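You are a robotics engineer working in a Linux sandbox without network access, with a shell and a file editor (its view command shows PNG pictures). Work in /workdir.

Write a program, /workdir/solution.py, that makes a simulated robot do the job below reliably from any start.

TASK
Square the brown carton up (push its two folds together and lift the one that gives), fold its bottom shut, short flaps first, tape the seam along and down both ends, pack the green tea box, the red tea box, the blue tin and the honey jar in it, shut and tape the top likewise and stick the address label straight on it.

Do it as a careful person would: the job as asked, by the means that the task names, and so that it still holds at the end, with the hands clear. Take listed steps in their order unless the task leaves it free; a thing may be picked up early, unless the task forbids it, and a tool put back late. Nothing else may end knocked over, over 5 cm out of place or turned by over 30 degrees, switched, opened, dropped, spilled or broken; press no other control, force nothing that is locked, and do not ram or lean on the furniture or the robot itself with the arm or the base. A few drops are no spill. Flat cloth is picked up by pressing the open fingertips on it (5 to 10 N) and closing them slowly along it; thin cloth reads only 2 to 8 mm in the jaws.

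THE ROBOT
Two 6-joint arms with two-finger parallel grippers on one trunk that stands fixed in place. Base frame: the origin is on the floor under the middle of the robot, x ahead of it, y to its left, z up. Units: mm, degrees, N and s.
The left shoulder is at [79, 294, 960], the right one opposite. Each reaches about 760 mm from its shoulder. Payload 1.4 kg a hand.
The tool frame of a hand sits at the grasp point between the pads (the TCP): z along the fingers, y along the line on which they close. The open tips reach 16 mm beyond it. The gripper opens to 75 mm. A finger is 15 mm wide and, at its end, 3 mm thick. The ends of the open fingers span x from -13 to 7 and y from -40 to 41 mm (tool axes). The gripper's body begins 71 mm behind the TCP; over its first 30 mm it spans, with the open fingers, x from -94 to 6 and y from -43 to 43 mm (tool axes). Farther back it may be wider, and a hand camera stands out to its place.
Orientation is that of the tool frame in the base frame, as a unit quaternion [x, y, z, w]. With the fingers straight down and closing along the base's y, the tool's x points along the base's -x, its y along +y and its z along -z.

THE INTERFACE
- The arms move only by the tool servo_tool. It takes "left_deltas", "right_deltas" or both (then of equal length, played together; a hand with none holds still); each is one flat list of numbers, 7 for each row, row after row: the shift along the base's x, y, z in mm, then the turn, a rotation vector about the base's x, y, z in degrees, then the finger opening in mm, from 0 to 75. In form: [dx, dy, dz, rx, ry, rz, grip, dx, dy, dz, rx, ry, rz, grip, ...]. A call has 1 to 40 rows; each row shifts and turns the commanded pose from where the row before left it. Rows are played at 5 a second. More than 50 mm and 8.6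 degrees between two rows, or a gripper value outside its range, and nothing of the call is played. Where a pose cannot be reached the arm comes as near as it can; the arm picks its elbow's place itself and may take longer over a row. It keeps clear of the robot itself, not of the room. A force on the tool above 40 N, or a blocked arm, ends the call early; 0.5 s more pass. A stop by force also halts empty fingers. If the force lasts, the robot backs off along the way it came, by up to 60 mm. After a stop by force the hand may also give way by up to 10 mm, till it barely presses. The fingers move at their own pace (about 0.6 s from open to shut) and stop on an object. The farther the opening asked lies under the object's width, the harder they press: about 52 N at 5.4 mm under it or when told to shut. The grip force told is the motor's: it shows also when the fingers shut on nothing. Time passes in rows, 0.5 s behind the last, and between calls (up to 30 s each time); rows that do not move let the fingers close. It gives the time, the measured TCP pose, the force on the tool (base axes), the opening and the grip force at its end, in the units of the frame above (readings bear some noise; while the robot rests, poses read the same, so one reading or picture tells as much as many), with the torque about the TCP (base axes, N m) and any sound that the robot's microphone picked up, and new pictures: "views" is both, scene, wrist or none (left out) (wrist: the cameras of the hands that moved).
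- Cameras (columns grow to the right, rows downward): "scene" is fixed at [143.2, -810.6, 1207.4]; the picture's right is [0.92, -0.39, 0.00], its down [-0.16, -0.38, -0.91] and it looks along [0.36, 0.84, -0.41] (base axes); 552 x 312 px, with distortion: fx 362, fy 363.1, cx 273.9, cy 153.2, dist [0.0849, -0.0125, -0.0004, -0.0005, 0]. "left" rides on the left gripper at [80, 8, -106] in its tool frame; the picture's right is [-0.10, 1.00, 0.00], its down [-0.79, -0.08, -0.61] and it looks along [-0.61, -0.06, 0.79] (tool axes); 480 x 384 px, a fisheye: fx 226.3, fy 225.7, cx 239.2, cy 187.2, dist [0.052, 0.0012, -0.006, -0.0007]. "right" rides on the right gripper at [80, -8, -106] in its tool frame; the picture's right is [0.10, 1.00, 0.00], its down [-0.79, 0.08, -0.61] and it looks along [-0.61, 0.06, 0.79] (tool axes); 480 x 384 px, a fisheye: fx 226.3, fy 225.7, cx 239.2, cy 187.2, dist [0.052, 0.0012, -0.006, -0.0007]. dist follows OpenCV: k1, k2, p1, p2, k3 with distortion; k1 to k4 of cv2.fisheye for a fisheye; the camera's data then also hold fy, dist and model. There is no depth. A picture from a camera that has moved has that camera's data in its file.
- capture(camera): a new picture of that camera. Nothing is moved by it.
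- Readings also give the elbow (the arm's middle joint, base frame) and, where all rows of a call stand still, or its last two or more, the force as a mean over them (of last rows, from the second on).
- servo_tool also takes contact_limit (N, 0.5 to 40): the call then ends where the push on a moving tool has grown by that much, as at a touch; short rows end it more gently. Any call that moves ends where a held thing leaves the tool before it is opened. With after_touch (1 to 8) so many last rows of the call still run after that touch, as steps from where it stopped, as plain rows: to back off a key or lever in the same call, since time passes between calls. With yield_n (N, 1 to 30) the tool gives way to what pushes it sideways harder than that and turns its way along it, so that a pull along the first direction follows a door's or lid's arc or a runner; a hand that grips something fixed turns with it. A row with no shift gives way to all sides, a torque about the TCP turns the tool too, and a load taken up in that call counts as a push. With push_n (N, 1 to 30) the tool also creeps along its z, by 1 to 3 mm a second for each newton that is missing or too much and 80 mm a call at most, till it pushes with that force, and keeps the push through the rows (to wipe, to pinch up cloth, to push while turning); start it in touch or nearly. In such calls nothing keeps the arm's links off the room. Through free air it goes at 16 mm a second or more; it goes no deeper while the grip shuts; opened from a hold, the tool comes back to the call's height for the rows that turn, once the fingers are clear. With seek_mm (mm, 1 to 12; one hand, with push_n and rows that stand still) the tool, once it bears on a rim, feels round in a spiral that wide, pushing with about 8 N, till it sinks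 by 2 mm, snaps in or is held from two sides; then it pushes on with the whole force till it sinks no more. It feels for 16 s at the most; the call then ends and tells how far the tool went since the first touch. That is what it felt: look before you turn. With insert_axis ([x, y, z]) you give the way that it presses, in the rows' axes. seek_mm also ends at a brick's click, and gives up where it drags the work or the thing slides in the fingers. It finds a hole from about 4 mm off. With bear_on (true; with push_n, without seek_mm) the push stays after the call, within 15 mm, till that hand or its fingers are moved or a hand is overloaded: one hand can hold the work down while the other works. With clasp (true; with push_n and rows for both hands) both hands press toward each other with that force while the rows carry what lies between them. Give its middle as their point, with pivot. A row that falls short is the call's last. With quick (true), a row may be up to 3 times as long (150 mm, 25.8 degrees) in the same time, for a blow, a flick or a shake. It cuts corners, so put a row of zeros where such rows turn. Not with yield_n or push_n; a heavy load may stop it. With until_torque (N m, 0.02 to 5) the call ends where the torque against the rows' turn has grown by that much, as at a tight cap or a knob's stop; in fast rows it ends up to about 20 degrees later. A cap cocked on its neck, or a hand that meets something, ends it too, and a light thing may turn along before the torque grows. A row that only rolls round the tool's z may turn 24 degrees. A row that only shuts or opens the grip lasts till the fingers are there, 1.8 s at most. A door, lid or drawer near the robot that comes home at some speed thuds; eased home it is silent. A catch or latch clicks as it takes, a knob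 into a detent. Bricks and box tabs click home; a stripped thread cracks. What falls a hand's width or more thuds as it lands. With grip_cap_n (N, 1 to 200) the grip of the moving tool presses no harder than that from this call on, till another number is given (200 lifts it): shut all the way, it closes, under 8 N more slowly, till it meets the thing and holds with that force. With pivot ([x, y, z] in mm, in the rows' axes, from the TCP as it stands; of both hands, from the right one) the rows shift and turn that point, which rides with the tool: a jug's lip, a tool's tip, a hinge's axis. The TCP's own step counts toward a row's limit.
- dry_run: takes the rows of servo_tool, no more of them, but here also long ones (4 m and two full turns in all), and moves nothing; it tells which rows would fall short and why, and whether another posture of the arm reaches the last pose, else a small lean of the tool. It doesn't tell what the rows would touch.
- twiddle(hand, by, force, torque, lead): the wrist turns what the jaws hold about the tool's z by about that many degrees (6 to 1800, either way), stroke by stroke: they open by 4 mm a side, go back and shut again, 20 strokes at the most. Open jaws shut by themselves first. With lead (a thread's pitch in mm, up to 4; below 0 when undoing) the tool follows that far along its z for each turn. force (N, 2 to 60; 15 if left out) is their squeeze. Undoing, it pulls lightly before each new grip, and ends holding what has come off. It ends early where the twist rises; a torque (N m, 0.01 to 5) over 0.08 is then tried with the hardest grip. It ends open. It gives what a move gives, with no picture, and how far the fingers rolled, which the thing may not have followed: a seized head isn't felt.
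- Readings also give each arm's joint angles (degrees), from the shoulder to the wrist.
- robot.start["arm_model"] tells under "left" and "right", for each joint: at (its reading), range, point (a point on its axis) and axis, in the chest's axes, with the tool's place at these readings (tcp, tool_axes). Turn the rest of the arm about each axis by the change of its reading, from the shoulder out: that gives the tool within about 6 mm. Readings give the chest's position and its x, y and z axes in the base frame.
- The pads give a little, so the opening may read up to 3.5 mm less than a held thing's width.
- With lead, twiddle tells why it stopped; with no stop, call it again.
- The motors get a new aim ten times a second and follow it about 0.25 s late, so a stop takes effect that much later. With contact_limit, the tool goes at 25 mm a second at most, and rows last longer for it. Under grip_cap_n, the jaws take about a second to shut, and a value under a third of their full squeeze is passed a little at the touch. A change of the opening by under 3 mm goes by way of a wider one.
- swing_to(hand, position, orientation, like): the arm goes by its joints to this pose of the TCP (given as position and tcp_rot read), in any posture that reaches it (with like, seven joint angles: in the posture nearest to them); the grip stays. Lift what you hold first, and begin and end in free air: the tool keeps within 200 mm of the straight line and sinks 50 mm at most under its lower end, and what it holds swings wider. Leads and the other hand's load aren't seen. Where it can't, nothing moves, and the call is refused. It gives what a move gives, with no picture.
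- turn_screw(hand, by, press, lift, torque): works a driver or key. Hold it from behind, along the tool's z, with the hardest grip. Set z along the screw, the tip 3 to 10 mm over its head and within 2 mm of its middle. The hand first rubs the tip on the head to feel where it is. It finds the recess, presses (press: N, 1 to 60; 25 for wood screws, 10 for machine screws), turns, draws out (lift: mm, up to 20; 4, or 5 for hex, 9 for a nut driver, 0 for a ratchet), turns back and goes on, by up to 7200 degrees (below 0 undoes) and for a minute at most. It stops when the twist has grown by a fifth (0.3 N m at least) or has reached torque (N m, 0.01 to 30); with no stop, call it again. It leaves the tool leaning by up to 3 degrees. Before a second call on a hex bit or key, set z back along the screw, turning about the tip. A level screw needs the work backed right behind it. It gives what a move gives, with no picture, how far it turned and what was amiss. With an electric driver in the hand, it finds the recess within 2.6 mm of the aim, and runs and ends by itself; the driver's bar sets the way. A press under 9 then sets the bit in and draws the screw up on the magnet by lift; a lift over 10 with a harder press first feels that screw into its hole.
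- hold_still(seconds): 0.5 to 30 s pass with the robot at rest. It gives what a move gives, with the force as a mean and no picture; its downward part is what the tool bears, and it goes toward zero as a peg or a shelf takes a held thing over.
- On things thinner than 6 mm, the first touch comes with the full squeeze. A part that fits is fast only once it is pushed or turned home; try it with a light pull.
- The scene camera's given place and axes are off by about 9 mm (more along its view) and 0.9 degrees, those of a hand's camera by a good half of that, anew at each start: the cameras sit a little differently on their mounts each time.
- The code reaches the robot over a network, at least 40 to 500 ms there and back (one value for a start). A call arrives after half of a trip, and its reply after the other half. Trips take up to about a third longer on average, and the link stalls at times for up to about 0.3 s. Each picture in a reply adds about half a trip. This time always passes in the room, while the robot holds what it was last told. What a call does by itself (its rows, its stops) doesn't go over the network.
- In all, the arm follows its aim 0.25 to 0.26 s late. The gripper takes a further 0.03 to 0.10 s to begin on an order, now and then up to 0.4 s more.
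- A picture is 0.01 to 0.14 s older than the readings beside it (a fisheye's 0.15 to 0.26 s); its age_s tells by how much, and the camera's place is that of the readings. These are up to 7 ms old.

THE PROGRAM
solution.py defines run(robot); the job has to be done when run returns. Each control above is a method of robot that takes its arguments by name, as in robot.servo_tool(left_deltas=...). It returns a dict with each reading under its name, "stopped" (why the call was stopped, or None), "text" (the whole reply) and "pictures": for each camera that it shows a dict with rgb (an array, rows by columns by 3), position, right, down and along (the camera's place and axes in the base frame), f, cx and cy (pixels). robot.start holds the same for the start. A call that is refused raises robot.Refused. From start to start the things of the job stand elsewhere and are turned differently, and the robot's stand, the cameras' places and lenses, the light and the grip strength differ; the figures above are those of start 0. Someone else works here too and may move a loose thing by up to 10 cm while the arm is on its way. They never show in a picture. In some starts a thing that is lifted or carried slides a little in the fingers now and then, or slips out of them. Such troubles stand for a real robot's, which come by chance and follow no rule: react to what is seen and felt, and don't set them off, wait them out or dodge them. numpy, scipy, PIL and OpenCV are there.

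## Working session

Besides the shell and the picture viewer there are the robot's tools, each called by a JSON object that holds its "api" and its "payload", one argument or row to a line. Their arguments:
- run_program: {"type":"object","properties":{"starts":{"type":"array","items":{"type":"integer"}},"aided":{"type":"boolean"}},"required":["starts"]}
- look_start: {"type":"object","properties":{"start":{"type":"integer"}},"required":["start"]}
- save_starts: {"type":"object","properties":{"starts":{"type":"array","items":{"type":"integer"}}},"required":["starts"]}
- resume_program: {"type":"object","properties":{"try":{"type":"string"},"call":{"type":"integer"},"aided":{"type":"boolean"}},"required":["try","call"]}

Start 0 reads:
time_s: 0.0
left_position: [375.5, 184.4, 955.1]
left_tcp_rot: [-0.001, 1.0, -0.003, -0.001]
left_wrist_force: [-0.2, 0.2, -0.3]
left_moment: [0.0, 0.01, -0.01]
left_opening: 75.0
left_grip_force: 0.0
left_joint angles: [17.7, 23.5, 0.0, 81.9, 74.6, 89.7, 17.8]
left_elbow: [179.0, 262.0, 1202.1]
right_position: [254.5, -95.7, 1005.0]
right_tcp_rot: [-0.002, 1.0, 0.004, -0.001]
right_wrist_force: [-0.3, 0.7, -0.3]
right_moment: [0.0, 0.03, -0.03]
right_opening: 75.0
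right_grip_force: 0.0
right_joint angles: [40.4, 9.2, 0.0, 88.9, 81.6, 89.6, 40.2]
right_elbow: [106.8, -260.0, 1220.8]
chest position: [0.1, -0.0, 959.9]
chest axes: [[1.0, 0.0004, 0.0], [-0.0004, 1.0, 0.0], [0.0, 0.0, 1.0]]
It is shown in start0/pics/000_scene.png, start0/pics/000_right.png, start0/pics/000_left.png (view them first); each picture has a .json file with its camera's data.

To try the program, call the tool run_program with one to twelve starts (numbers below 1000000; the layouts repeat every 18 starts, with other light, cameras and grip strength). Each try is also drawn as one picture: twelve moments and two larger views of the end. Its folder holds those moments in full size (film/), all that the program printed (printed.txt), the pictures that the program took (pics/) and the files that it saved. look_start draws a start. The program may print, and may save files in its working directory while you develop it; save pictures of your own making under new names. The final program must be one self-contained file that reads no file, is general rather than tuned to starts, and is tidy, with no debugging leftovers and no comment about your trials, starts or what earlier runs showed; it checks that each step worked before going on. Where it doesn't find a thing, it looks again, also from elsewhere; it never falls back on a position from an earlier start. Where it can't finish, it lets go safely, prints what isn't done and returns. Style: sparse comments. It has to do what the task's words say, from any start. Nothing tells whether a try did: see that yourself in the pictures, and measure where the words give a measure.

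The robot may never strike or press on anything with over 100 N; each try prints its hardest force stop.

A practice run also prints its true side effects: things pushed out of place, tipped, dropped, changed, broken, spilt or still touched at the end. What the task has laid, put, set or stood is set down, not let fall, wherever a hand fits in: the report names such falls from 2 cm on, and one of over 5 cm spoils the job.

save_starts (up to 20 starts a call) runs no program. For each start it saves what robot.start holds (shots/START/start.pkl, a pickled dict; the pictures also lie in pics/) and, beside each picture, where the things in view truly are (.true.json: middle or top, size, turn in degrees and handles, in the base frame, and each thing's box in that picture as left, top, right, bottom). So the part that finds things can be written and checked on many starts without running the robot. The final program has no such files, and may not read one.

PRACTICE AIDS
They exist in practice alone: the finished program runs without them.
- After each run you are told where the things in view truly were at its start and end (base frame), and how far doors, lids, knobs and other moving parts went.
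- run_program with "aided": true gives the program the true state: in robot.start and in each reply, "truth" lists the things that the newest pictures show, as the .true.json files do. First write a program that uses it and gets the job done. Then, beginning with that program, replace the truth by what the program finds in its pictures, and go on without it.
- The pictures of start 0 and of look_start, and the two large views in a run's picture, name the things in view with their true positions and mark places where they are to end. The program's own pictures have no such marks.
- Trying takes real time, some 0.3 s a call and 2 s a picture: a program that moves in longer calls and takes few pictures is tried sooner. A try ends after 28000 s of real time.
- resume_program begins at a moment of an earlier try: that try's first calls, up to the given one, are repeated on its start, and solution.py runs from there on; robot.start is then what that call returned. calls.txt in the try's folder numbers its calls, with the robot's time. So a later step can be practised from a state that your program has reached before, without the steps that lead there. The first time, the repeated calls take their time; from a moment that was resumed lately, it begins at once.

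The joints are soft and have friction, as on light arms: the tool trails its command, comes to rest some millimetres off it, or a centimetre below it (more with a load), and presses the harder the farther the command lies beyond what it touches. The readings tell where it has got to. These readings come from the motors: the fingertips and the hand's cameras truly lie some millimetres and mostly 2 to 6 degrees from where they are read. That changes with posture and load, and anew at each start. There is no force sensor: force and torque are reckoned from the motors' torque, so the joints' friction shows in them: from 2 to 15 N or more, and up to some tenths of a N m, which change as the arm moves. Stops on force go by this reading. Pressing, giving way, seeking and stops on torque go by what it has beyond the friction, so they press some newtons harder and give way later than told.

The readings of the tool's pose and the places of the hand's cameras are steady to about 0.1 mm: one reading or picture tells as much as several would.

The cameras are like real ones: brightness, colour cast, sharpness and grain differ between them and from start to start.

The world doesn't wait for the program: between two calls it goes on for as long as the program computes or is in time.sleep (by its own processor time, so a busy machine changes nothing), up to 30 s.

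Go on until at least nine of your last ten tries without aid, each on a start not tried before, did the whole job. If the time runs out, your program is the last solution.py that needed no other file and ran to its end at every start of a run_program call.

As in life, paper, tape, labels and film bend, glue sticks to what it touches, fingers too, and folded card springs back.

```bash
cd /workdir; ls -laR . | head -50; nproc; free -g; python3 -c "import numpy, scipy, cv2, PIL; print(numpy.__version__, scipy.__version__, cv2.__version__, PIL.__version__)"; python3 --version
```

```text
.:
total 16
drwxr-xr-x  4 agent agent 4096 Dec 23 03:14 .
drwxr-xr-x 22 root  root  4096 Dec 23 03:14 ..
drwxr-xr-x  2 agent agent 4096 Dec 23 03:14 pics
drwxr-xr-x  3 agent agent 4096 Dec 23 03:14 start0

./pics:
total 8
drwxr-xr-x 2 agent agent 4096 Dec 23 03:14 .
drwxr-xr-x 4 agent agent 4096 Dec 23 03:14 ..

./start0:
total 12
drwxr-xr-x 3 agent agent 4096 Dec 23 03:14 .
drwxr-xr-x 4 agent agent 4096 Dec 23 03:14 ..
drwxr-xr-x 2 agent agent 4096 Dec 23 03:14 pics

./start0/pics:
total 756
drwxr-xr-x 2 agent agent   4096 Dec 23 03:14 .
drwxr-xr-x 3 agent agent   4096 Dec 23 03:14 ..
-rw-r--r-- 1 agent agent    272 Jan  1  1970 000_left.json
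-rw-r--r-- 1 agent agent 267673 Jan  1  1970 000_left.png
-rw-r--r-- 1 agent agent    271 Jan  1  1970 000_right.json
-rw-r--r-- 1 agent agent 223490 Jan  1  1970 000_right.png
-rw-r--r-- 1 agent agent    276 Jan  1  1970 000_scene.json
-rw-r--r-- 1 agent agent 256466 Jan  1  1970 000_scene.png
2
               total        used        free      shared  buff/cache   available
Mem:               3           0           3           0           0           3
Swap:              0           0           0
2.3.5 1.16.1 4.12.0 12.3.0
Python 3.13.15
```

View /workdir/start0/pics/000_scene.png

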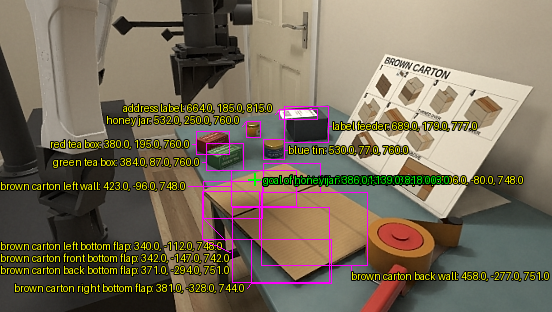

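View /workdir/start0/pics/000_right.png

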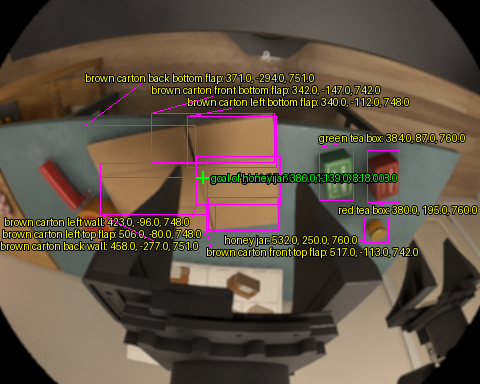

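View /workdir/start0/pics/000_left.png

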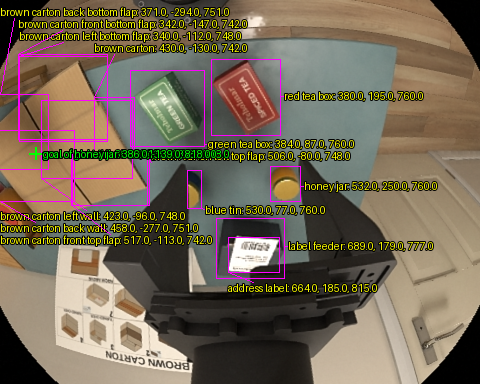

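{"api": "save_starts", "payload": {
  "starts": [0,1,2,3,4,5,6,7,8,9,10,11,12,13,14,15,16,17]
}}

```text
shots/0: start.pkl, pics/000_scene.true.json, pics/000_right.true.json, pics/000_left.true.json
shots/1: start.pkl, pics/000_scene.true.json, pics/000_right.true.json, pics/000_left.true.json
shots/2: start.pkl, pics/000_scene.true.json, pics/000_right.true.json, pics/000_left.true.json
shots/3: start.pkl, pics/000_scene.true.json, pics/000_right.true.json, pics/000_left.true.json
shots/4: start.pkl, pics/000_scene.true.json, pics/000_right.true.json, pics/000_left.true.json
shots/5: start.pkl, pics/000_scene.true.json, pics/000_right.true.json, pics/000_left.true.json
shots/6: start.pkl, pics/000_scene.true.json, pics/000_right.true.json, pics/000_left.true.json
shots/7: start.pkl, pics/000_scene.true.json, pics/000_right.true.json, pics/000_left.true.json
shots/8: start.pkl, pics/000_scene.true.json, pics/000_right.true.json, pics/000_left.true.json
shots/9: start.pkl, pics/000_scene.true.json, pics/000_right.true.json, pics/000_left.true.json
shots/10: start.pkl, pics/000_scene.true.json, pics/000_right.true.json, pics/000_left.true.json
shots/11: start.pkl, pics/000_scene.true.json, pics/000_right.true.json, pics/000_left.true.json
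shots/12: start.pkl, pics/000_scene.true.json, pics/000_right.true.json, pics/000_left.true.json
shots/13: start.pkl, pics/000_scene.true.json, pics/000_right.true.json, pics/000_left.true.json
shots/14: start.pkl, pics/000_scene.true.json, pics/000_right.true.json, pics/000_left.true.json
shots/15: start.pkl, pics/000_scene.true.json, pics/000_right.true.json, pics/000_left.true.json
shots/16: start.pkl, pics/000_scene.true.json, pics/000_right.true.json, pics/000_left.true.json
shots/17: start.pkl, pics/000_scene.true.json, pics/000_right.true.json, pics/000_left.true.json
```

```bash
cd /workdir; cat start0/pics/*.json; ls -R shots | head -40
```

```text
{"position": [295.4, 192.9, 1061.3], "right": [0.0958, 0.9954, -0.0056], "down": [0.7873, -0.0723, 0.6124], "along": [0.6092, -0.063, -0.7906], "f": 226.3, "cx": 239.2, "cy": 187.2, "fy": 225.7, "dist": [0.052, 0.0012, -0.006, -0.0007], "model": "fisheye", "age_s": 0.231}{"position": [175.8, -104.5, 1111.4], "right": [-0.1021, 0.9947, 0.0071], "down": [0.787, 0.0764, 0.6121], "along": [0.6084, 0.0682, -0.7907], "f": 226.3, "cx": 239.2, "cy": 187.2, "fy": 225.7, "dist": [0.052, 0.0012, -0.006, -0.0007], "model": "fisheye", "age_s": 0.183}{"position": [143.2, -810.6, 1207.4], "right": [0.9188, -0.3946, 0.0], "down": [-0.1631, -0.3798, -0.9106], "along": [0.3593, 0.8366, -0.4134], "f": 362.0, "cx": 273.9, "cy": 153.2, "fy": 363.1, "dist": [0.0849, -0.0125, -0.0004, -0.0005, 0], "model": "radial", "age_s": 0.12}shots:
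0
1
10
11
12
13
14
15
16
17
2
3
4
5
6
7
8
9

shots/0:
pics
start.pkl

shots/0/pics:
000_left.json
000_left.png
000_left.true.json
000_right.json
000_right.png
000_right.true.json
000_scene.json
000_scene.png
000_scene.true.json

shots/1:
pics
start.pkl

shots/1/pics:
```

```bash
cd /workdir; python3 -c "
import json,pickle
for c in ['scene','right','left']:
    d=json.load(open(f'shots/0/pics/000_{c}.true.json'))
    print(c, type(d))
    if isinstance(d,dict):
        for k,v in d.items():
            if isinstance(v,list):
                for e in v: print('  ',k,e)
            else: print(k,v)
    else:
        for e in d: print(e)
s=pickle.load(open('shots/0/start.pkl','rb'))
for k,v in s.items():
    if k!='pictures': print(k,':',v)
print({k:(v if k!='rgb' else v.shape) for k,v in s['pictures']['scene'].items()})
"
```

```text
scene <class 'dict'>
time_s 0.0
   things {'name': 'brown carton', 'centre': [430.0, -130.0, 742.0], 'size': [220.0, 101.0, 4.0], 'yaw': -79.0, 'tilt': 0, 'foot_top_z': [740.0, 743.0]}
   things {'name': 'green tea box', 'centre': [384.0, 87.0, 760.0], 'size': [85.0, 52.0, 40.0], 'yaw': -159.0, 'tilt': 0, 'foot_top_z': [740.0, 780.0], 'box': [206, 143, 243, 170]}
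   things {'name': 'brown carton inside', 'top': [386.0, -139.0, 818.0], 'size': [208.0, 138.0], 'yaw': -79.0}
   things {'name': 'red tea box', 'centre': [380.0, 195.0, 760.0], 'size': [85.0, 52.0, 40.0], 'yaw': -153.0, 'tilt': 0, 'foot_top_z': [740.0, 780.0], 'box': [196, 131, 229, 154]}
   things {'name': 'blue tin', 'centre': [530.0, 77.0, 760.0], 'size': [58.0, 58.0, 40.0], 'yaw': -5.0, 'tilt': 0, 'foot_top_z': [740.0, 780.0], 'box': [263, 139, 284, 159]}
   things {'name': 'honey jar', 'centre': [532.0, 250.0, 760.0], 'size': [46.0, 46.0, 41.0], 'yaw': 75.0, 'tilt': 0, 'foot_top_z': [740.0, 781.0], 'box': [246, 121, 260, 137]}
   things {'name': 'address label', 'centre': [664.0, 185.0, 815.0], 'size': [76.0, 114.0, 0.0], 'yaw': -104.0, 'tilt': 0, 'foot_top_z': [814.0, 816.0], 'box': [279, 109, 317, 119]}
   things {'name': 'brown carton left bottom flap', 'centre': [340.0, -112.0, 748.0], 'handles': [[315.0, -141.0, 749.0]], 'moves': 'turns', 'axis': [0.19, -0.98, 0.03], 'pivot': [377.0, -105.0, 748.0], 'now': 0.0, 'shut_open': [90.0, 0.0], 'box': [203, 181, 262, 218]}
   things {'name': 'brown carton front bottom flap', 'centre': [342.0, -147.0, 742.0], 'handles': [[306.0, -118.0, 742.0]], 'moves': 'turns', 'axis': [-0.19, 0.98, 0.0], 'pivot': [380.0, -140.0, 742.0], 'now': 0.0, 'shut_open': [90.0, 0.0], 'box': [202, 191, 259, 239]}
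   things {'name': 'brown carton left wall', 'centre': [423.0, -96.0, 748.0], 'moves': 'turns', 'axis': [-0.98, -0.19, 0.0], 'pivot': [437.0, -169.0, 749.0], 'now': 2.0, 'shut_open': [90.0, 0.0], 'box': [231, 170, 296, 206]}
   things {'name': 'brown carton back bottom flap', 'centre': [371.0, -294.0, 751.0], 'handles': [[348.0, -335.0, 751.0]], 'moves': 'turns', 'axis': [0.19, -0.98, 0.0], 'pivot': [408.0, -287.0, 751.0], 'now': 0.0, 'shut_open': [90.0, 0.0], 'box': [232, 207, 329, 282]}
   things {'name': 'brown carton left top flap', 'centre': [506.0, -80.0, 748.0], 'handles': [[536.0, -74.0, 748.0]], 'moves': 'turns', 'axis': [-0.19, 0.98, -0.03], 'pivot': [469.0, -87.0, 748.0], 'now': 0.0, 'shut_open': [90.0, 0.0], 'box': [263, 163, 320, 192]}
   things {'name': 'label feeder', 'centre': [689.0, 179.0, 777.0], 'size': [120.0, 118.0, 75.0], 'yaw': -104.0, 'tilt': 0, 'foot_top_z': [740.0, 815.0], 'box': [284, 106, 328, 142]}
   things {'name': 'brown carton right bottom flap', 'centre': [381.0, -328.0, 744.0], 'handles': [[347.0, -310.0, 744.0]], 'moves': 'turns', 'axis': [-0.19, 0.98, -0.03], 'pivot': [419.0, -321.0, 744.0], 'now': -0.0, 'shut_open': [90.0, 0.0], 'box': [251, 239, 331, 283]}
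   things {'name': 'brown carton back wall', 'centre': [458.0, -277.0, 751.0], 'moves': 'turns', 'axis': [-0.98, -0.19, 0.0], 'pivot': [479.0, -385.0, 749.0], 'now': 178.0, 'shut_open': [90.0, 0.0], 'box': [261, 192, 367, 265]}
   things {'name': 'brown carton front top flap', 'centre': [517.0, -113.0, 742.0], 'handles': [[546.0, -108.0, 742.0]], 'moves': 'turns', 'axis': [0.19, -0.98, 0.0], 'pivot': [479.0, -121.0, 742.0], 'now': 0.0, 'shut_open': [90.0, 0.0]}
right <class 'dict'>
time_s 0.0
   things {'name': 'brown carton', 'centre': [430.0, -130.0, 742.0], 'size': [220.0, 101.0, 4.0], 'yaw': -79.0, 'tilt': 0, 'foot_top_z': [740.0, 743.0]}
   things {'name': 'green tea box', 'centre': [384.0, 87.0, 760.0], 'size': [85.0, 52.0, 40.0], 'yaw': -159.0, 'tilt': 0, 'foot_top_z': [740.0, 780.0], 'box': [319, 147, 353, 200]}
   things {'name': 'brown carton inside', 'top': [386.0, -139.0, 818.0], 'size': [208.0, 138.0], 'yaw': -79.0}
   things {'name': 'red tea box', 'centre': [380.0, 195.0, 760.0], 'size': [85.0, 52.0, 40.0], 'yaw': -153.0, 'tilt': 0, 'foot_top_z': [740.0, 780.0], 'box': [367, 150, 399, 202]}
   things {'name': 'blue tin', 'centre': [530.0, 77.0, 760.0], 'size': [58.0, 58.0, 40.0], 'yaw': -5.0, 'tilt': 0, 'foot_top_z': [740.0, 780.0]}
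   things {'name': 'honey jar', 'centre': [532.0, 250.0, 760.0], 'size': [46.0, 46.0, 41.0], 'yaw': 75.0, 'tilt': 0, 'foot_top_z': [740.0, 781.0], 'box': [364, 217, 388, 242]}
   things {'name': 'address label', 'centre': [664.0, 185.0, 815.0], 'size': [76.0, 114.0, 0.0], 'yaw': -104.0, 'tilt': 0, 'foot_top_z': [814.0, 816.0]}
   things {'name': 'brown carton left bottom flap', 'centre': [340.0, -112.0, 748.0], 'handles': [[315.0, -141.0, 749.0]], 'moves': 'turns', 'axis': [0.19, -0.98, 0.03], 'pivot': [377.0, -105.0, 748.0], 'now': 0.0, 'shut_open': [90.0, 0.0], 'box': [187, 116, 276, 167]}
   things {'name': 'brown carton front bottom flap', 'centre': [342.0, -147.0, 742.0], 'handles': [[306.0, -118.0, 742.0]], 'moves': 'turns', 'axis': [-0.19, 0.98, 0.0], 'pivot': [380.0, -140.0, 742.0], 'now': 0.0, 'shut_open': [90.0, 0.0], 'box': [151, 113, 274, 162]}
   things {'name': 'brown carton left wall', 'centre': [423.0, -96.0, 748.0], 'moves': 'turns', 'axis': [-0.98, -0.19, 0.0], 'pivot': [437.0, -169.0, 749.0], 'now': 2.0, 'shut_open': [90.0, 0.0], 'box': [196, 156, 280, 204]}
   things {'name': 'brown carton back bottom flap', 'centre': [371.0, -294.0, 751.0], 'handles': [[348.0, -335.0, 751.0]], 'moves': 'turns', 'axis': [0.19, -0.98, 0.0], 'pivot': [408.0, -287.0, 751.0], 'now': 0.0, 'shut_open': [90.0, 0.0], 'box': [85, 125, 195, 177]}
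   things {'name': 'brown carton left top flap', 'centre': [506.0, -80.0, 748.0], 'handles': [[536.0, -74.0, 748.0]], 'moves': 'turns', 'axis': [-0.19, 0.98, -0.03], 'pivot': [469.0, -87.0, 748.0], 'now': 0.0, 'shut_open': [90.0, 0.0], 'box': [208, 197, 278, 230]}
   things {'name': 'label feeder', 'centre': [689.0, 179.0, 777.0], 'size': [120.0, 118.0, 75.0], 'yaw': -104.0, 'tilt': 0, 'foot_top_z': [740.0, 815.0]}
   things {'name': 'brown carton right bottom flap', 'centre': [381.0, -328.0, 744.0], 'handles': [[347.0, -310.0, 744.0]], 'moves': 'turns', 'axis': [-0.19, 0.98, -0.03], 'pivot': [419.0, -321.0, 744.0], 'now': -0.0, 'shut_open': [90.0, 0.0]}
   things {'name': 'brown carton back wall', 'centre': [458.0, -277.0, 751.0], 'moves': 'turns', 'axis': [-0.98, -0.19, 0.0], 'pivot': [479.0, -385.0, 749.0], 'now': 178.0, 'shut_open': [90.0, 0.0], 'box': [100, 163, 207, 214]}
   things {'name': 'brown carton front top flap', 'centre': [517.0, -113.0, 742.0], 'handles': [[546.0, -108.0, 742.0]], 'moves': 'turns', 'axis': [0.19, -0.98, 0.0], 'pivot': [479.0, -121.0, 742.0], 'now': 0.0, 'shut_open': [90.0, 0.0], 'box': [206, 204, 215, 229]}
left <class 'dict'>
time_s 0.0
   things {'name': 'brown carton', 'centre': [430.0, -130.0, 742.0], 'size': [220.0, 101.0, 4.0], 'yaw': -79.0, 'tilt': 0, 'foot_top_z': [740.0, 743.0], 'box': [94, 97, 134, 157]}
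   things {'name': 'green tea box', 'centre': [384.0, 87.0, 760.0], 'size': [85.0, 52.0, 40.0], 'yaw': -159.0, 'tilt': 0, 'foot_top_z': [740.0, 780.0], 'box': [130, 70, 204, 146]}
   things {'name': 'brown carton inside', 'top': [386.0, -139.0, 818.0], 'size': [208.0, 138.0], 'yaw': -79.0}
   things {'name': 'red tea box', 'centre': [380.0, 195.0, 760.0], 'size': [85.0, 52.0, 40.0], 'yaw': -153.0, 'tilt': 0, 'foot_top_z': [740.0, 780.0], 'box': [211, 59, 280, 135]}
   things {'name': 'blue tin', 'centre': [530.0, 77.0, 760.0], 'size': [58.0, 58.0, 40.0], 'yaw': -5.0, 'tilt': 0, 'foot_top_z': [740.0, 780.0], 'box': [187, 170, 201, 208]}
   things {'name': 'honey jar', 'centre': [532.0, 250.0, 760.0], 'size': [46.0, 46.0, 41.0], 'yaw': 75.0, 'tilt': 0, 'foot_top_z': [740.0, 781.0], 'box': [270, 166, 300, 201]}
   things {'name': 'address label', 'centre': [664.0, 185.0, 815.0], 'size': [76.0, 114.0, 0.0], 'yaw': -104.0, 'tilt': 0, 'foot_top_z': [814.0, 816.0], 'box': [228, 237, 279, 272]}
   things {'name': 'brown carton left bottom flap', 'centre': [340.0, -112.0, 748.0], 'handles': [[315.0, -141.0, 749.0]], 'moves': 'turns', 'axis': [0.19, -0.98, 0.03], 'pivot': [377.0, -105.0, 748.0], 'now': 0.0, 'shut_open': [90.0, 0.0], 'box': [19, 56, 107, 141]}
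   things {'name': 'brown carton front bottom flap', 'centre': [342.0, -147.0, 742.0], 'handles': [[306.0, -118.0, 742.0]], 'moves': 'turns', 'axis': [-0.19, 0.98, 0.0], 'pivot': [380.0, -140.0, 742.0], 'now': 0.0, 'shut_open': [90.0, 0.0], 'box': [18, 54, 107, 139]}
   things {'name': 'brown carton left wall', 'centre': [423.0, -96.0, 748.0], 'moves': 'turns', 'axis': [-0.98, -0.19, 0.0], 'pivot': [437.0, -169.0, 749.0], 'now': 2.0, 'shut_open': [90.0, 0.0], 'box': [41, 100, 132, 178]}
   things {'name': 'brown carton back bottom flap', 'centre': [371.0, -294.0, 751.0], 'handles': [[348.0, -335.0, 751.0]], 'moves': 'turns', 'axis': [0.19, -0.98, 0.0], 'pivot': [408.0, -287.0, 751.0], 'now': 0.0, 'shut_open': [90.0, 0.0], 'box': [-20, 94, 48, 169]}
   things {'name': 'brown carton left top flap', 'centre': [506.0, -80.0, 748.0], 'handles': [[536.0, -74.0, 748.0]], 'moves': 'turns', 'axis': [-0.19, 0.98, -0.03], 'pivot': [469.0, -87.0, 748.0], 'now': 0.0, 'shut_open': [90.0, 0.0], 'box': [71, 153, 147, 205]}
   things {'name': 'label feeder', 'centre': [689.0, 179.0, 777.0], 'size': [120.0, 118.0, 75.0], 'yaw': -104.0, 'tilt': 0, 'foot_top_z': [740.0, 815.0], 'box': [216, 218, 284, 278]}
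   things {'name': 'brown carton right bottom flap', 'centre': [381.0, -328.0, 744.0], 'handles': [[347.0, -310.0, 744.0]], 'moves': 'turns', 'axis': [-0.19, 0.98, -0.03], 'pivot': [419.0, -321.0, 744.0], 'now': -0.0, 'shut_open': [90.0, 0.0]}
   things {'name': 'brown carton back wall', 'centre': [458.0, -277.0, 751.0], 'moves': 'turns', 'axis': [-0.98, -0.19, 0.0], 'pivot': [479.0, -385.0, 749.0], 'now': 178.0, 'shut_open': [90.0, 0.0], 'box': [-3, 130, 74, 201]}
   things {'name': 'brown carton front top flap', 'centre': [517.0, -113.0, 742.0], 'handles': [[546.0, -108.0, 742.0]], 'moves': 'turns', 'axis': [0.19, -0.98, 0.0], 'pivot': [479.0, -121.0, 742.0], 'now': 0.0, 'shut_open': [90.0, 0.0], 'box': [72, 154, 149, 205]}
stopped : None
text : time_s: 0.0
left_position: [375.5, 184.4, 955.1]
left_tcp_rot: [-0.001, 1.0, -0.003, -0.001]
left_wrist_force: [-0.2, 0.2, -0.3]
left_moment: [0.0, 0.01, -0.01]
left_opening: 75.0
left_grip_force: 0.0
left_joint angles: [17.7, 23.5, 0.0, 81.9, 74.6, 89.7, 17.8]
left_elbow: [179.0, 262.0, 1202.1]
right_position: [254.5, -95.7, 1005.0]
right_tcp_rot: [-0.002, 1.0, 0.004, -0.001]
right_wrist_force: [-0.3, 0.7, -0.3]
right_moment: [0.0, 0.03, -0.03]
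right_opening: 75.0
right_grip_force: 0.0
right_joint angles: [40.4, 9.2, 0.0, 88.9, 81.6, 89.6, 40.2]
right_elbow: [106.8, -260.0, 1220.8]
chest position: [0.1, -0.0, 959.9]
chest axes: [[1.0, 0.0004, 0.0], [-0.0004, 1.0, 0.0], [0.0, 0.0, 1.0]]
time_s : 0.0
left_position : [375.5, 184.4, 955.1]
left_tcp_rot : [-0.001, 1.0, -0.003, -0.001]
left_wrist_force : [-0.2, 0.2, -0.3]
left_moment : [0.0, 0.01, -0.01]
left_opening : 75.0
left_grip_force : 0.0
left_joint angles : [17.7, 23.5, 0.0, 81.9, 74.6, 89.7, 17.8]
left_elbow : [179.0, 262.0, 1202.1]
right_position : [254.5, -95.7, 1005.0]
right_tcp_rot : [-0.002, 1.0, 0.004, -0.001]
right_wrist_force : [-0.3, 0.7, -0.3]
right_moment : [0.0, 0.03, -0.03]
right_opening : 75.0
right_grip_force : 0.0
right_joint angles : [40.4, 9.2, 0.0, 88.9, 81.6, 89.6, 40.2]
right_elbow : [106.8, -260.0, 1220.8]
chest position : [0.1, -0.0, 959.9]
chest axes : [[1.0, 0.0004, 0.0], [-0.0004, 1.0, 0.0], [0.0, 0.0, 1.0]]
arm_model : {'left': {'at': [17.71, 23.47, 0.0, 81.87, 74.64, 89.72, 17.75], 'range': [[-148.0, 173.0], [-88.0, 118.0], [0.0, 0.0], [2.0, 175.0], [-88.0, 88.0], [2.0, 178.0], [-118.0, 118.0]], 'point': [[60.0, 300.0, -40.9], [79.0, 293.9, 0.0], [79.0, 293.9, 0.0], [179.2, 261.9, 242.2], [419.4, 185.2, 235.2], [457.0, 173.2, 161.2], [419.4, 185.0, 125.9]], 'axis': [[0.0, 0.0, -1.0], [0.3043, 0.9526, 0.0], [0.0, 0.0, 0.0], [0.3043, 0.9526, 0.0], [0.3043, 0.9526, 0.0], [0.9526, -0.3043, 0.0004], [0.0011, 0.0048, 1.0]], 'slides': [False, False, False, False, False, False, False], 'tcp': [375.2, 184.4, -5.0], 'tool_axes': [[-1.0, -0.0006, 0.0011], [-0.0006, 1.0, -0.0048], [-0.0011, -0.0048, -1.0]]}, 'right': {'at': [40.39, 9.21, 0.0, 88.95, 81.61, 89.6, 40.19], 'range': [[-148.0, 173.0], [-88.0, 118.0], [0.0, 0.0], [2.0, 175.0], [-88.0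, 88.0], [2.0, 178.0], [-118.0, 118.0]], 'point': [[60.0, -300.0, -40.9], [75.2, -287.0, 0.0], [75.2, -287.0, 0.0], [107.4, -259.6, 260.6], [298.6, -97.0, 285.2], [328.9, -71.2, 211.4], [298.8, -96.5, 175.9]], 'axis': [[0.0, 0.0, 1.0], [-0.648, 0.7616, 0.0], [0.0, 0.0, 0.0], [-0.648, 0.7616, 0.0], [-0.648, 0.7616, 0.0], [-0.7616, -0.648, -0.004], [-0.0015, 0.0079, -1.0]], 'slides': [False, False, False, False, False, False, False], 'tcp': [254.6, -95.6, 45.0], 'tool_axes': [[-1.0, -0.0036, 0.0015], [-0.0036, 1.0, 0.0079], [-0.0015, 0.0079, -1.0]]}}
{'position': array([ 143.2, -810.6, 1207.4]), 'right': array([ 0.9188, -0.3946,  0.    ]), 'down': array([-0.1631, -0.3798, -0.9106]), 'along': array([ 0.3593,  0.8366, -0.4134]), 'f': 362.0, 'cx': 273.9, 'cy': 153.2, 'fy': 363.1, 'dist': array([ 0.0849, -0.0125, -0.0004, -0.0005,  0.    ]), 'model': 'radial', 'age_s': 0.12, 'rgb': (312, 552, 3)}
```

```bash
cd /workdir; mkdir -p v; python3 -c "
from PIL import Image
im=Image.open('shots/0/pics/000_scene.png'); im.resize((im.width*3,im.height*3),Image.LANCZOS).save('v/a.png')
W=Image.new('RGB',(552*3,312*6))
for i in range(18):
    W.paste(Image.open(f'shots/{i}/pics/000_scene.png'),((i%3)*552,(i//3)*312))
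W.save('v/b.png')
"
```

```text
(no output)
```

View /workdir/v/a.png

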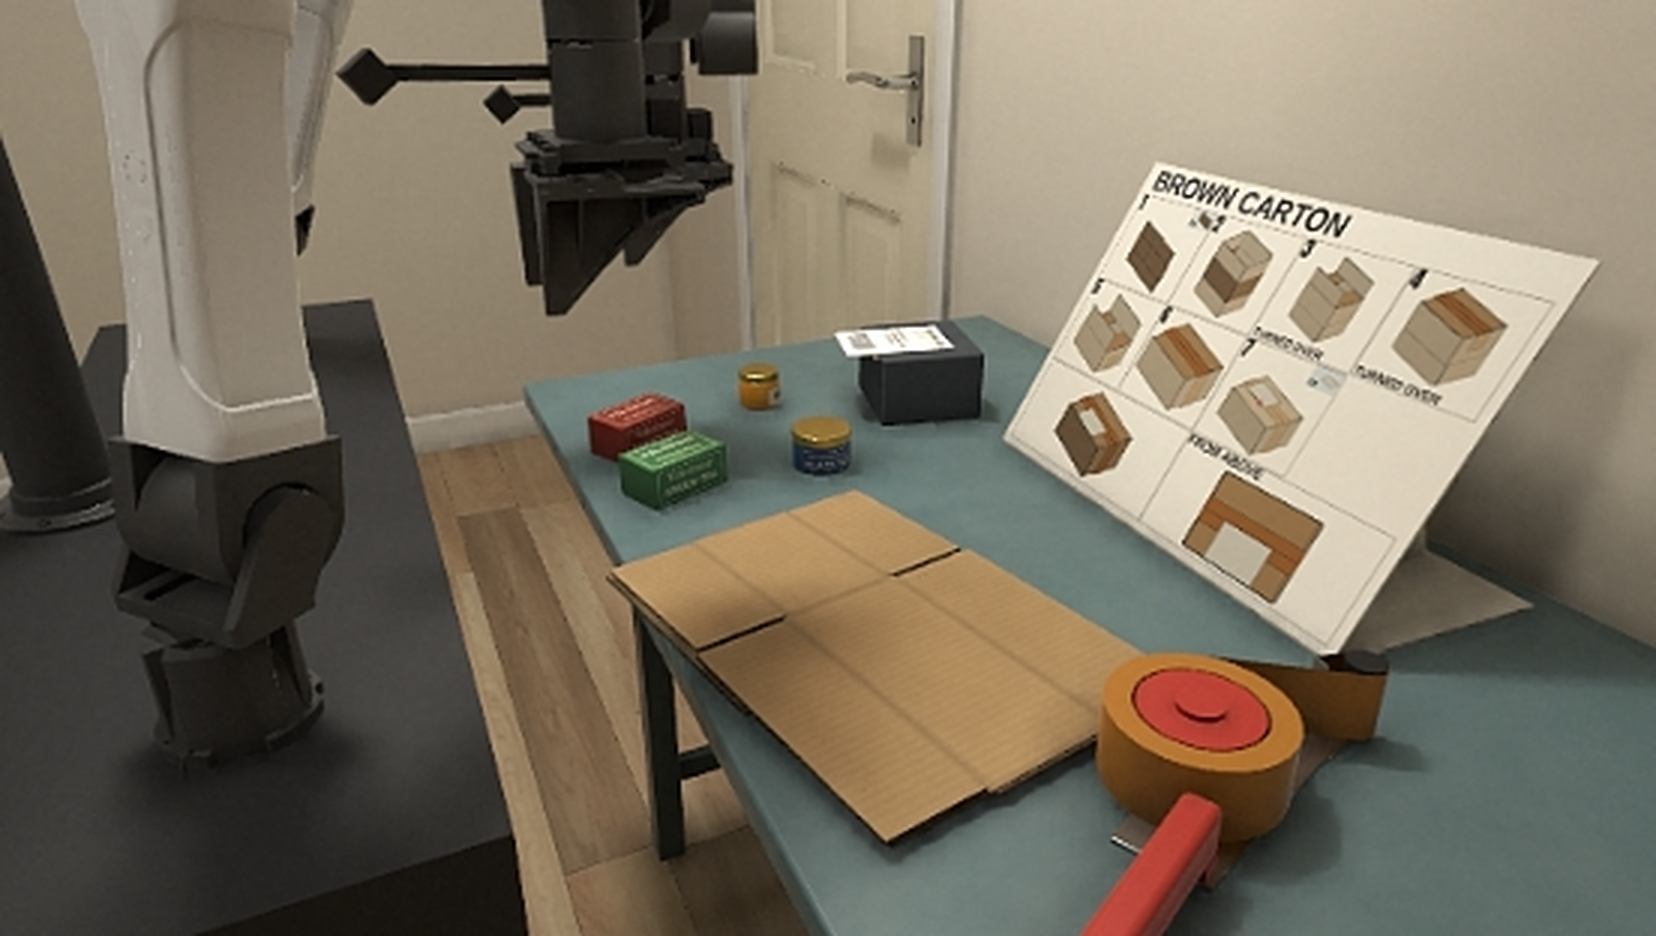

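View /workdir/v/b.png

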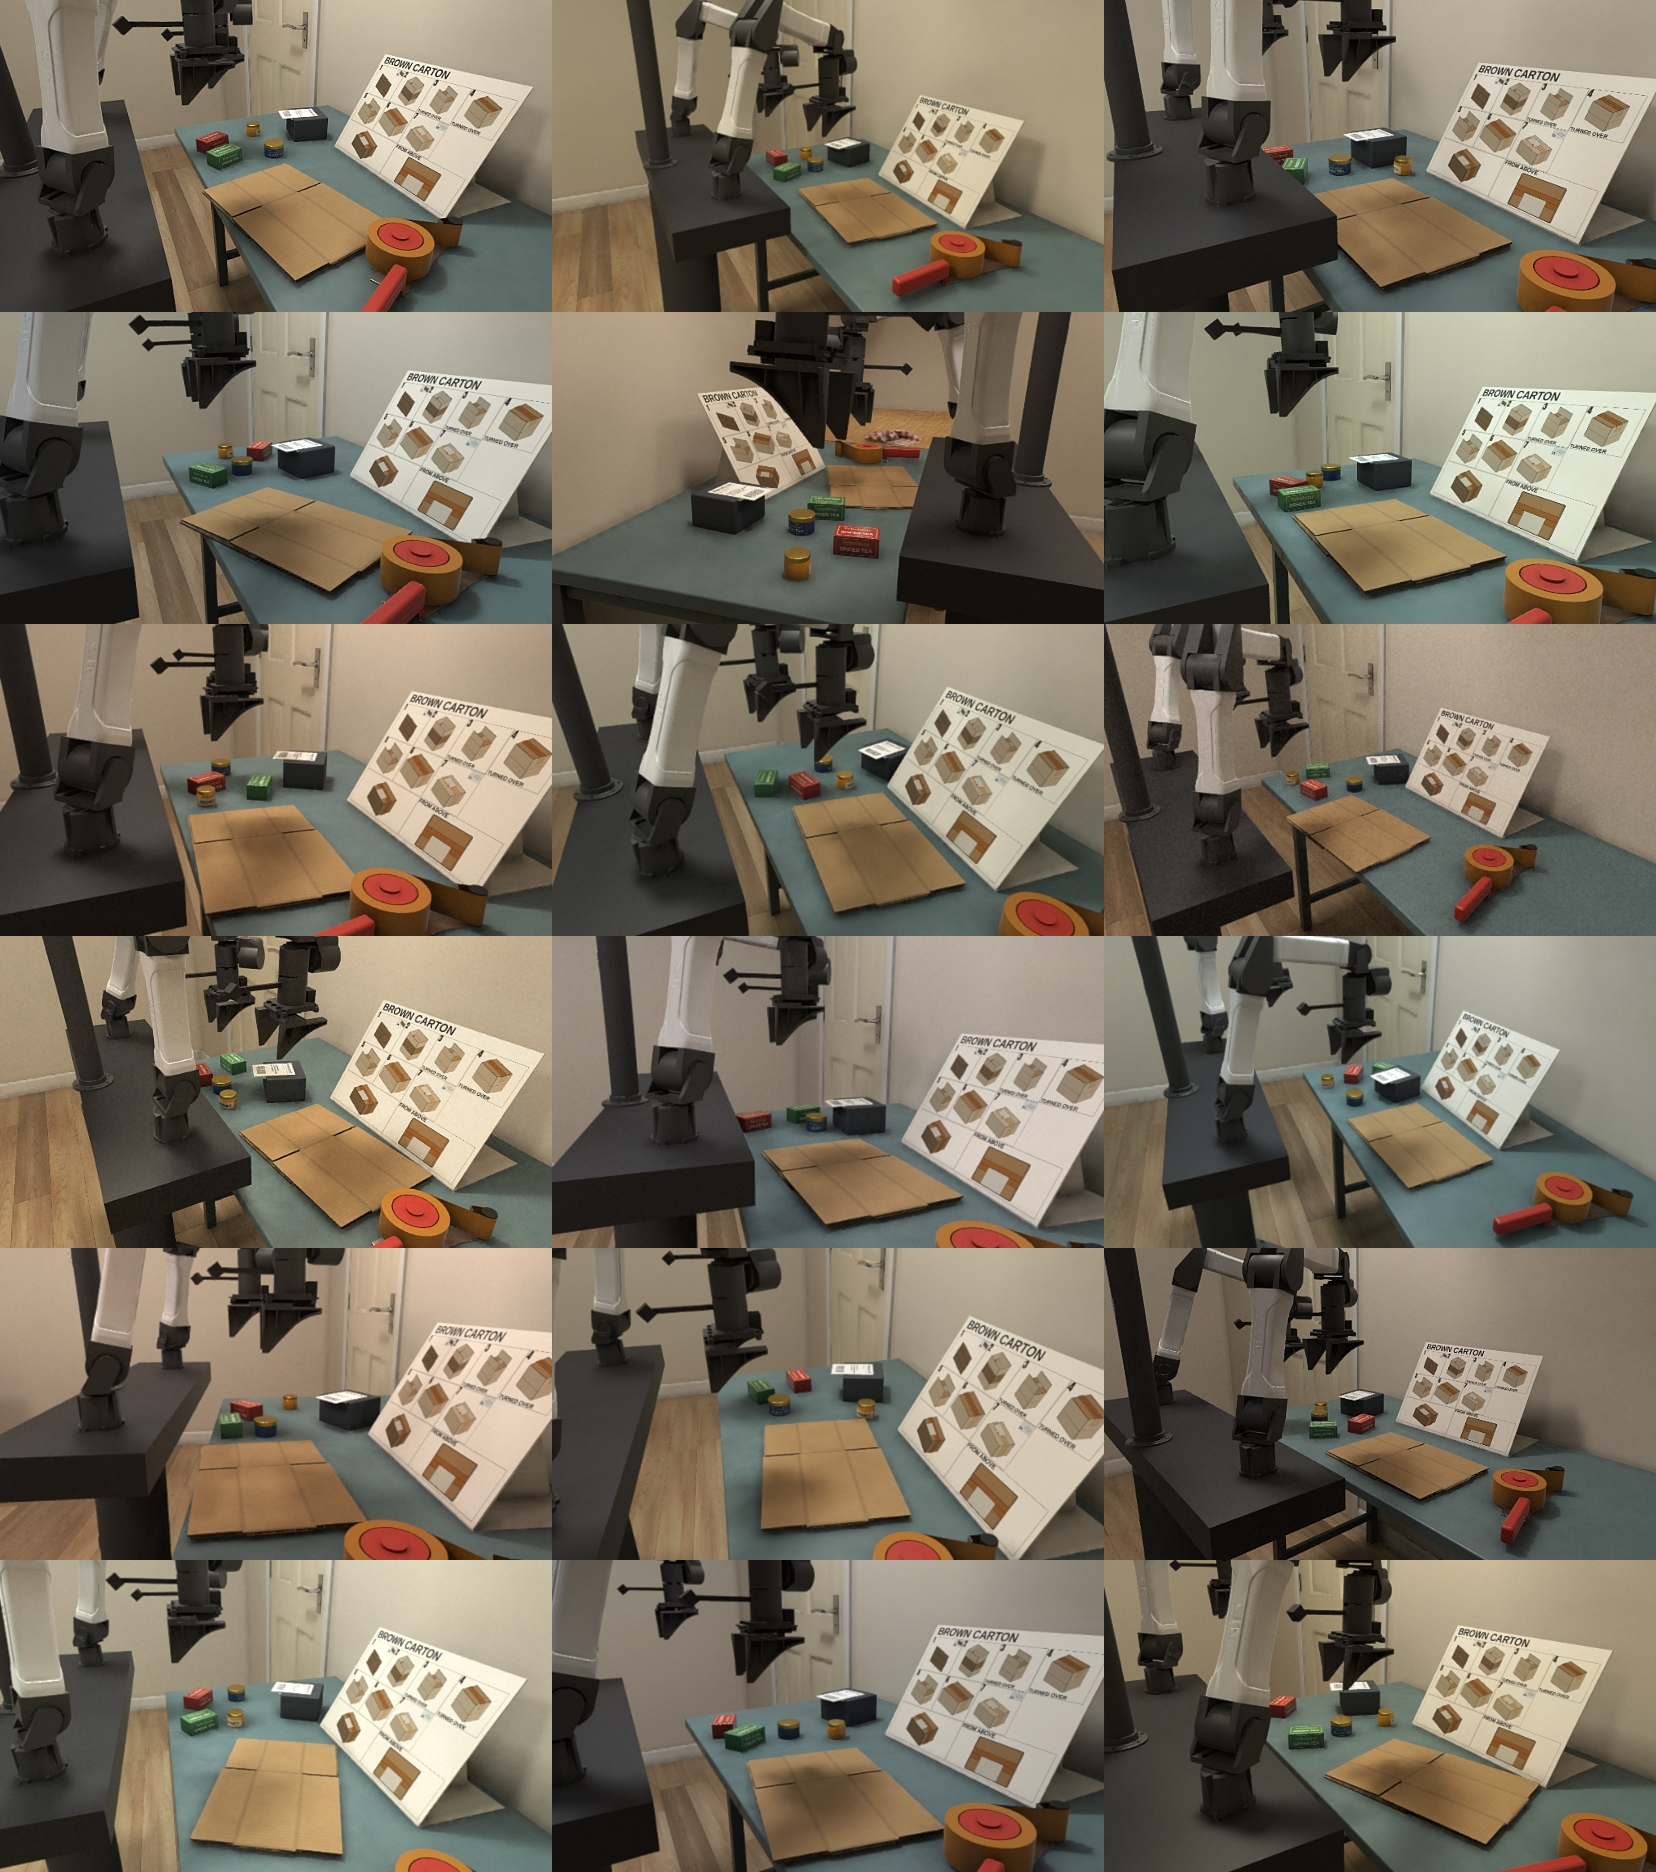

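```bash
cd /workdir; python3 -c "
import json,pickle
names=set()
for i in range(18):
    T={}
    for c in ['scene','right','left']:
        for t in json.load(open(f'shots/{i}/pics/000_{c}.true.json'))['things']: T[t['name']]=t
    names|=set(T)
    s=pickle.load(open(f'shots/{i}/start.pkl','rb'))
    out=f'{i}: '
    for n in T:
        if 'flap' in n or 'wall' in n or 'inside' in n: continue
        t=T[n]
        out+=f\"{n.split()[0][:5]+n.split()[-1][:3]} {[int(x) for x in t['centre']]} {t.get('yaw')} | \"
    print(out)
    print('     size',T['brown carton']['size'], s['chest position'],s['left_position'],s['right_position'],s['pictures']['scene']['position'])
print(names)
"; python3 -c "
import json
for i in (1,8):
  for t in json.load(open(f'/workdir/shots/{i}/pics/000_scene.true.json'))['things']:
    if 'tape' in t['name']: print(t)
"
```

```text
0: browncar [430, -130, 742] -79.0 | greenbox [384, 87, 760] -159.0 | redbox [380, 195, 760] -153.0 | bluetin [530, 77, 760] -5.0 | honeyjar [532, 250, 760] 75.0 | addrelab [664, 185, 815] -104.0 | labelfee [689, 179, 777] -104.0 | 
     size [220.0, 101.0, 4.0] [0.1, -0.0, 959.9] [375.5, 184.4, 955.1] [254.5, -95.7, 1005.0] [ 143.2 -810.6 1207.4]
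1: browncar [440, -215, 742] -95.0 | greenbox [342, 27, 760] -152.0 | redbox [365, 185, 760] -87.0 | bluetin [459, 51, 760] 12.0 | honeyjar [484, 183, 760] 153.0 | addrelab [583, 72, 815] -76.0 | 
     size [220.0, 101.0, 4.0] [0.1, -0.0, 960.1] [303.3, 137.0, 954.5] [350.8, -180.1, 955.1] [ -144.7 -1190.6  1234.9]
2: browncar [339, -205, 742] -90.0 | greenbox [265, 30, 760] 63.0 | redbox [258, 168, 760] -179.0 | bluetin [379, 20, 760] -56.0 | honeyjar [513, -66, 760] -116.0 | addrelab [484, 60, 815] -90.0 | 
     size [220.0, 101.0, 4.0] [0.0, -0.1, 960.1] [290.3, 422.7, 1009.5] [291.7, -162.5, 1013.9] [ -43.2 -890.9 1101.3]
3: browncar [424, -136, 742] -66.0 | greenbox [374, 121, 760] -60.0 | redbox [573, 281, 760] -131.0 | bluetin [476, 160, 760] 101.0 | honeyjar [478, 323, 760] 65.0 | addrelab [615, 108, 815] -81.0 | labelfee [640, 112, 777] -81.0 | 
     size [220.0, 101.0, 4.0] [-0.0, -0.0, 960.0] [364.9, 217.9, 955.2] [314.0, -111.7, 990.8] [ 154.  -845.7 1098.7]
4: browncar [288, -143, 742] -72.0 | greenbox [371, 51, 760] 12.0 | redbox [265, 202, 760] -172.0 | bluetin [397, 150, 760] 157.0 | honeyjar [342, 324, 760] -33.0 | addrelab [536, 156, 815] -96.0 | cartolea [620, -157, 873] -98.0 | 
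     size [220.0, 101.0, 4.0] [0.0, -0.1, 960.0] [246.3, 481.6, 1024.9] [318.3, -97.4, 955.0] [ 123.6  922.2 1104.3]
5: browncar [439, -55, 742] -90.0 | greenbox [348, 119, 760] 2.0 | redbox [351, 217, 760] -63.0 | bluetin [503, 328, 760] 79.0 | honeyjar [433, 265, 760] -179.0 | addrelab [584, 210, 815] -90.0 | 
     size [220.0, 101.0, 4.0] [0.1, 0.1, 960.1] [331.7, 214.3, 999.2] [268.7, -48.8, 985.8] [  89.8 -779.2 1046.5]
6: browncar [343, -116, 742] -94.0 | greenbox [424, 91, 760] 62.0 | redbox [299, 158, 760] 25.0 | bluetin [366, 287, 760] 7.0 | honeyjar [281, 68, 760] -1.0 | addrelab [549, 157, 815] -120.0 | labelfee [572, 143, 777] -120.0 | 
     size [220.0, 101.0, 4.0] [-0.1, -0.1, 960.1] [337.8, 202.4, 955.1] [267.1, -58.4, 955.1] [ 111.1 -876.7 1128.1]
7: greenbox [321, 76, 760] 65.0 | redbox [412, 26, 760] 100.0 | bluetin [512, 135, 760] 65.0 | honeyjar [525, 8, 760] 44.0 | addrelab [659, 46, 815] -76.0 | Traceback (most recent call last):
  File "<string>", line 16, in <module>
    print('     size',T['brown carton']['size'], s['chest position'],s['left_position'],s['right_position'],s['pictures']['scene']['position'])
                      ~^^^^^^^^^^^^^^^^
KeyError: 'brown carton'
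```

{"api": "look_start", "payload": {
  "start": 8
}}

```text
time_s: 0.0
left_position: [316.0, 535.7, 955.7]
left_tcp_rot: [-0.002, 1.0, 0.006, 0.0]
left_wrist_force: [0.0, 0.6, -0.9]
left_moment: [-0.02, 0.01, 0.0]
left_opening: 75.0
left_grip_force: 0.0
left_joint angles: [-37.9, 24.0, 0.0, 80.9, 74.7, 90.6, -37.7]
left_elbow: [161.0, 378.0, 1201.0]
right_position: [261.1, -81.9, 996.9]
right_tcp_rot: [-0.002, 1.0, -0.001, 0.002]
right_wrist_force: [0.5, 0.4, -0.3]
right_moment: [-0.01, -0.03, 0.03]
right_opening: 75.0
right_grip_force: 0.2
right_joint angles: [41.8, 12.3, 0.0, 87.0, 80.6, 90.2, 41.6]
right_elbow: [117.0, -248.8, 1217.9]
chest position: [-0.0, -0.1, 960.0]
chest axes: [[1.0, 0.0, 0.0], [0.0, 1.0, 0.0], [0.0, 0.0, 1.0]]
pictures: runs/002_start8/pics/000_scene.png, runs/002_start8/pics/000_right.png, runs/002_start8/pics/000_left.png
```

```bash
cd /workdir; python3 -c "
import json,pickle
names=set()
for i in range(7,18):
    T={}
    for c in ['scene','right','left']:
        for t in json.load(open(f'shots/{i}/pics/000_{c}.true.json'))['things']: T[t['name']]=t
    names|=set(T)
    s=pickle.load(open(f'shots/{i}/start.pkl','rb'))
    out=f'{i}: '
    for n in T:
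        if 'flap' in n or 'wall' in n or 'inside' in n: continue
        t=T[n]
        out+=f\"{n.split()[0][:5]+n.split()[-1][:3]} {[int(x) for x in t['centre']]} {t.get('yaw')} | \"
        if 'tape' in n or 'leaf' in n: print(t)
    print(out)
print(names)
"
```

```text
7: greenbox [321, 76, 760] 65.0 | redbox [412, 26, 760] 100.0 | bluetin [512, 135, 760] 65.0 | honeyjar [525, 8, 760] 44.0 | addrelab [659, 46, 815] -76.0 | 
8: browncar [441, -114, 742] -85.0 | greenbox [541, 236, 760] -21.0 | redbox [454, 88, 760] -79.0 | bluetin [591, 51, 760] 122.0 | honeyjar [435, 220, 760] -70.0 | addrelab [727, 74, 815] -114.0 | 
9: browncar [372, -291, 742] -84.0 | greenbox [369, 155, 760] 95.0 | redbox [249, 121, 760] 86.0 | bluetin [282, 29, 760] 179.0 | honeyjar [264, -61, 760] -51.0 | addrelab [409, -50, 815] -112.0 | labelfee [433, -60, 777] -112.0 | 
10: browncar [362, -166, 742] -84.0 | greenbox [391, 185, 760] -161.0 | redbox [238, 136, 760] 26.0 | bluetin [400, 80, 760] 10.0 | honeyjar [506, 158, 760] -4.0 | addrelab [484, 60, 815] -90.0 | labelfee [510, 60, 777] -90.0 | 
11: browncar [523, -248, 742] -86.0 | greenbox [635, 121, 760] -61.0 | redbox [513, 134, 760] 55.0 | bluetin [452, -45, 760] -126.0 | honeyjar [406, 113, 760] -31.0 | addrelab [583, -39, 815] -76.0 | 
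12: browncar [327, -201, 742] -86.0 | greenbox [251, 0, 760] 98.0 | redbox [289, 144, 760] 130.0 | bluetin [339, -16, 760] -156.0 | honeyjar [421, 225, 760] 180.0 | addrelab [541, 54, 815] -58.0 | 
13: greenbox [424, 234, 760] 103.0 | redbox [540, 278, 760] 96.0 | bluetin [459, 132, 760] -4.0 | honeyjar [668, 44, 760] -41.0 | addrelab [678, 189, 815] -109.0 | 
14: browncar [484, -188, 742] -91.0 | greenbox [437, 43, 760] 144.0 | redbox [564, 10, 760] 17.0 | bluetin [498, 157, 760] 112.0 | honeyjar [565, 248, 760] 3.0 | addrelab [652, 144, 815] -79.0 | labelfee [677, 149, 777] -79.0 | 
15: greenbox [336, 21, 760] 25.0 | redbox [351, 187, 760] -129.0 | bluetin [473, 202, 760] 53.0 | honeyjar [436, 17, 760] -40.0 | addrelab [617, 64, 815] -119.0 | labelfee [639, 51, 777] -119.0 | 
16: browncar [465, -233, 742] -101.0 | greenbox [395, 11, 760] 30.0 | redbox [374, 123, 760] -111.0 | bluetin [509, 17, 760] -161.0 | honeyjar [610, -49, 760] 131.0 | addrelab [686, 66, 815] -78.0 | 
17: browncar [445, -169, 742] -72.0 | greenbox [330, 68, 760] -24.0 | redbox [362, 312, 760] -134.0 | bluetin [437, 87, 760] -20.0 | honeyjar [574, 79, 760] 72.0 | addrelab [549, 242, 815] -113.0 | 
{'blue tin', 'brown carton inside', 'brown carton left bottom flap', 'brown carton back wall', 'red tea box', 'brown carton right bottom flap', 'green tea box', 'brown carton left top flap', 'address label', 'honey jar', 'brown carton front top flap', 'brown carton right wall', 'label feeder', 'brown carton back bottom flap', 'brown carton front bottom flap', 'brown carton back top flap', 'brown carton right top flap', 'brown carton left wall', 'brown carton'}
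```

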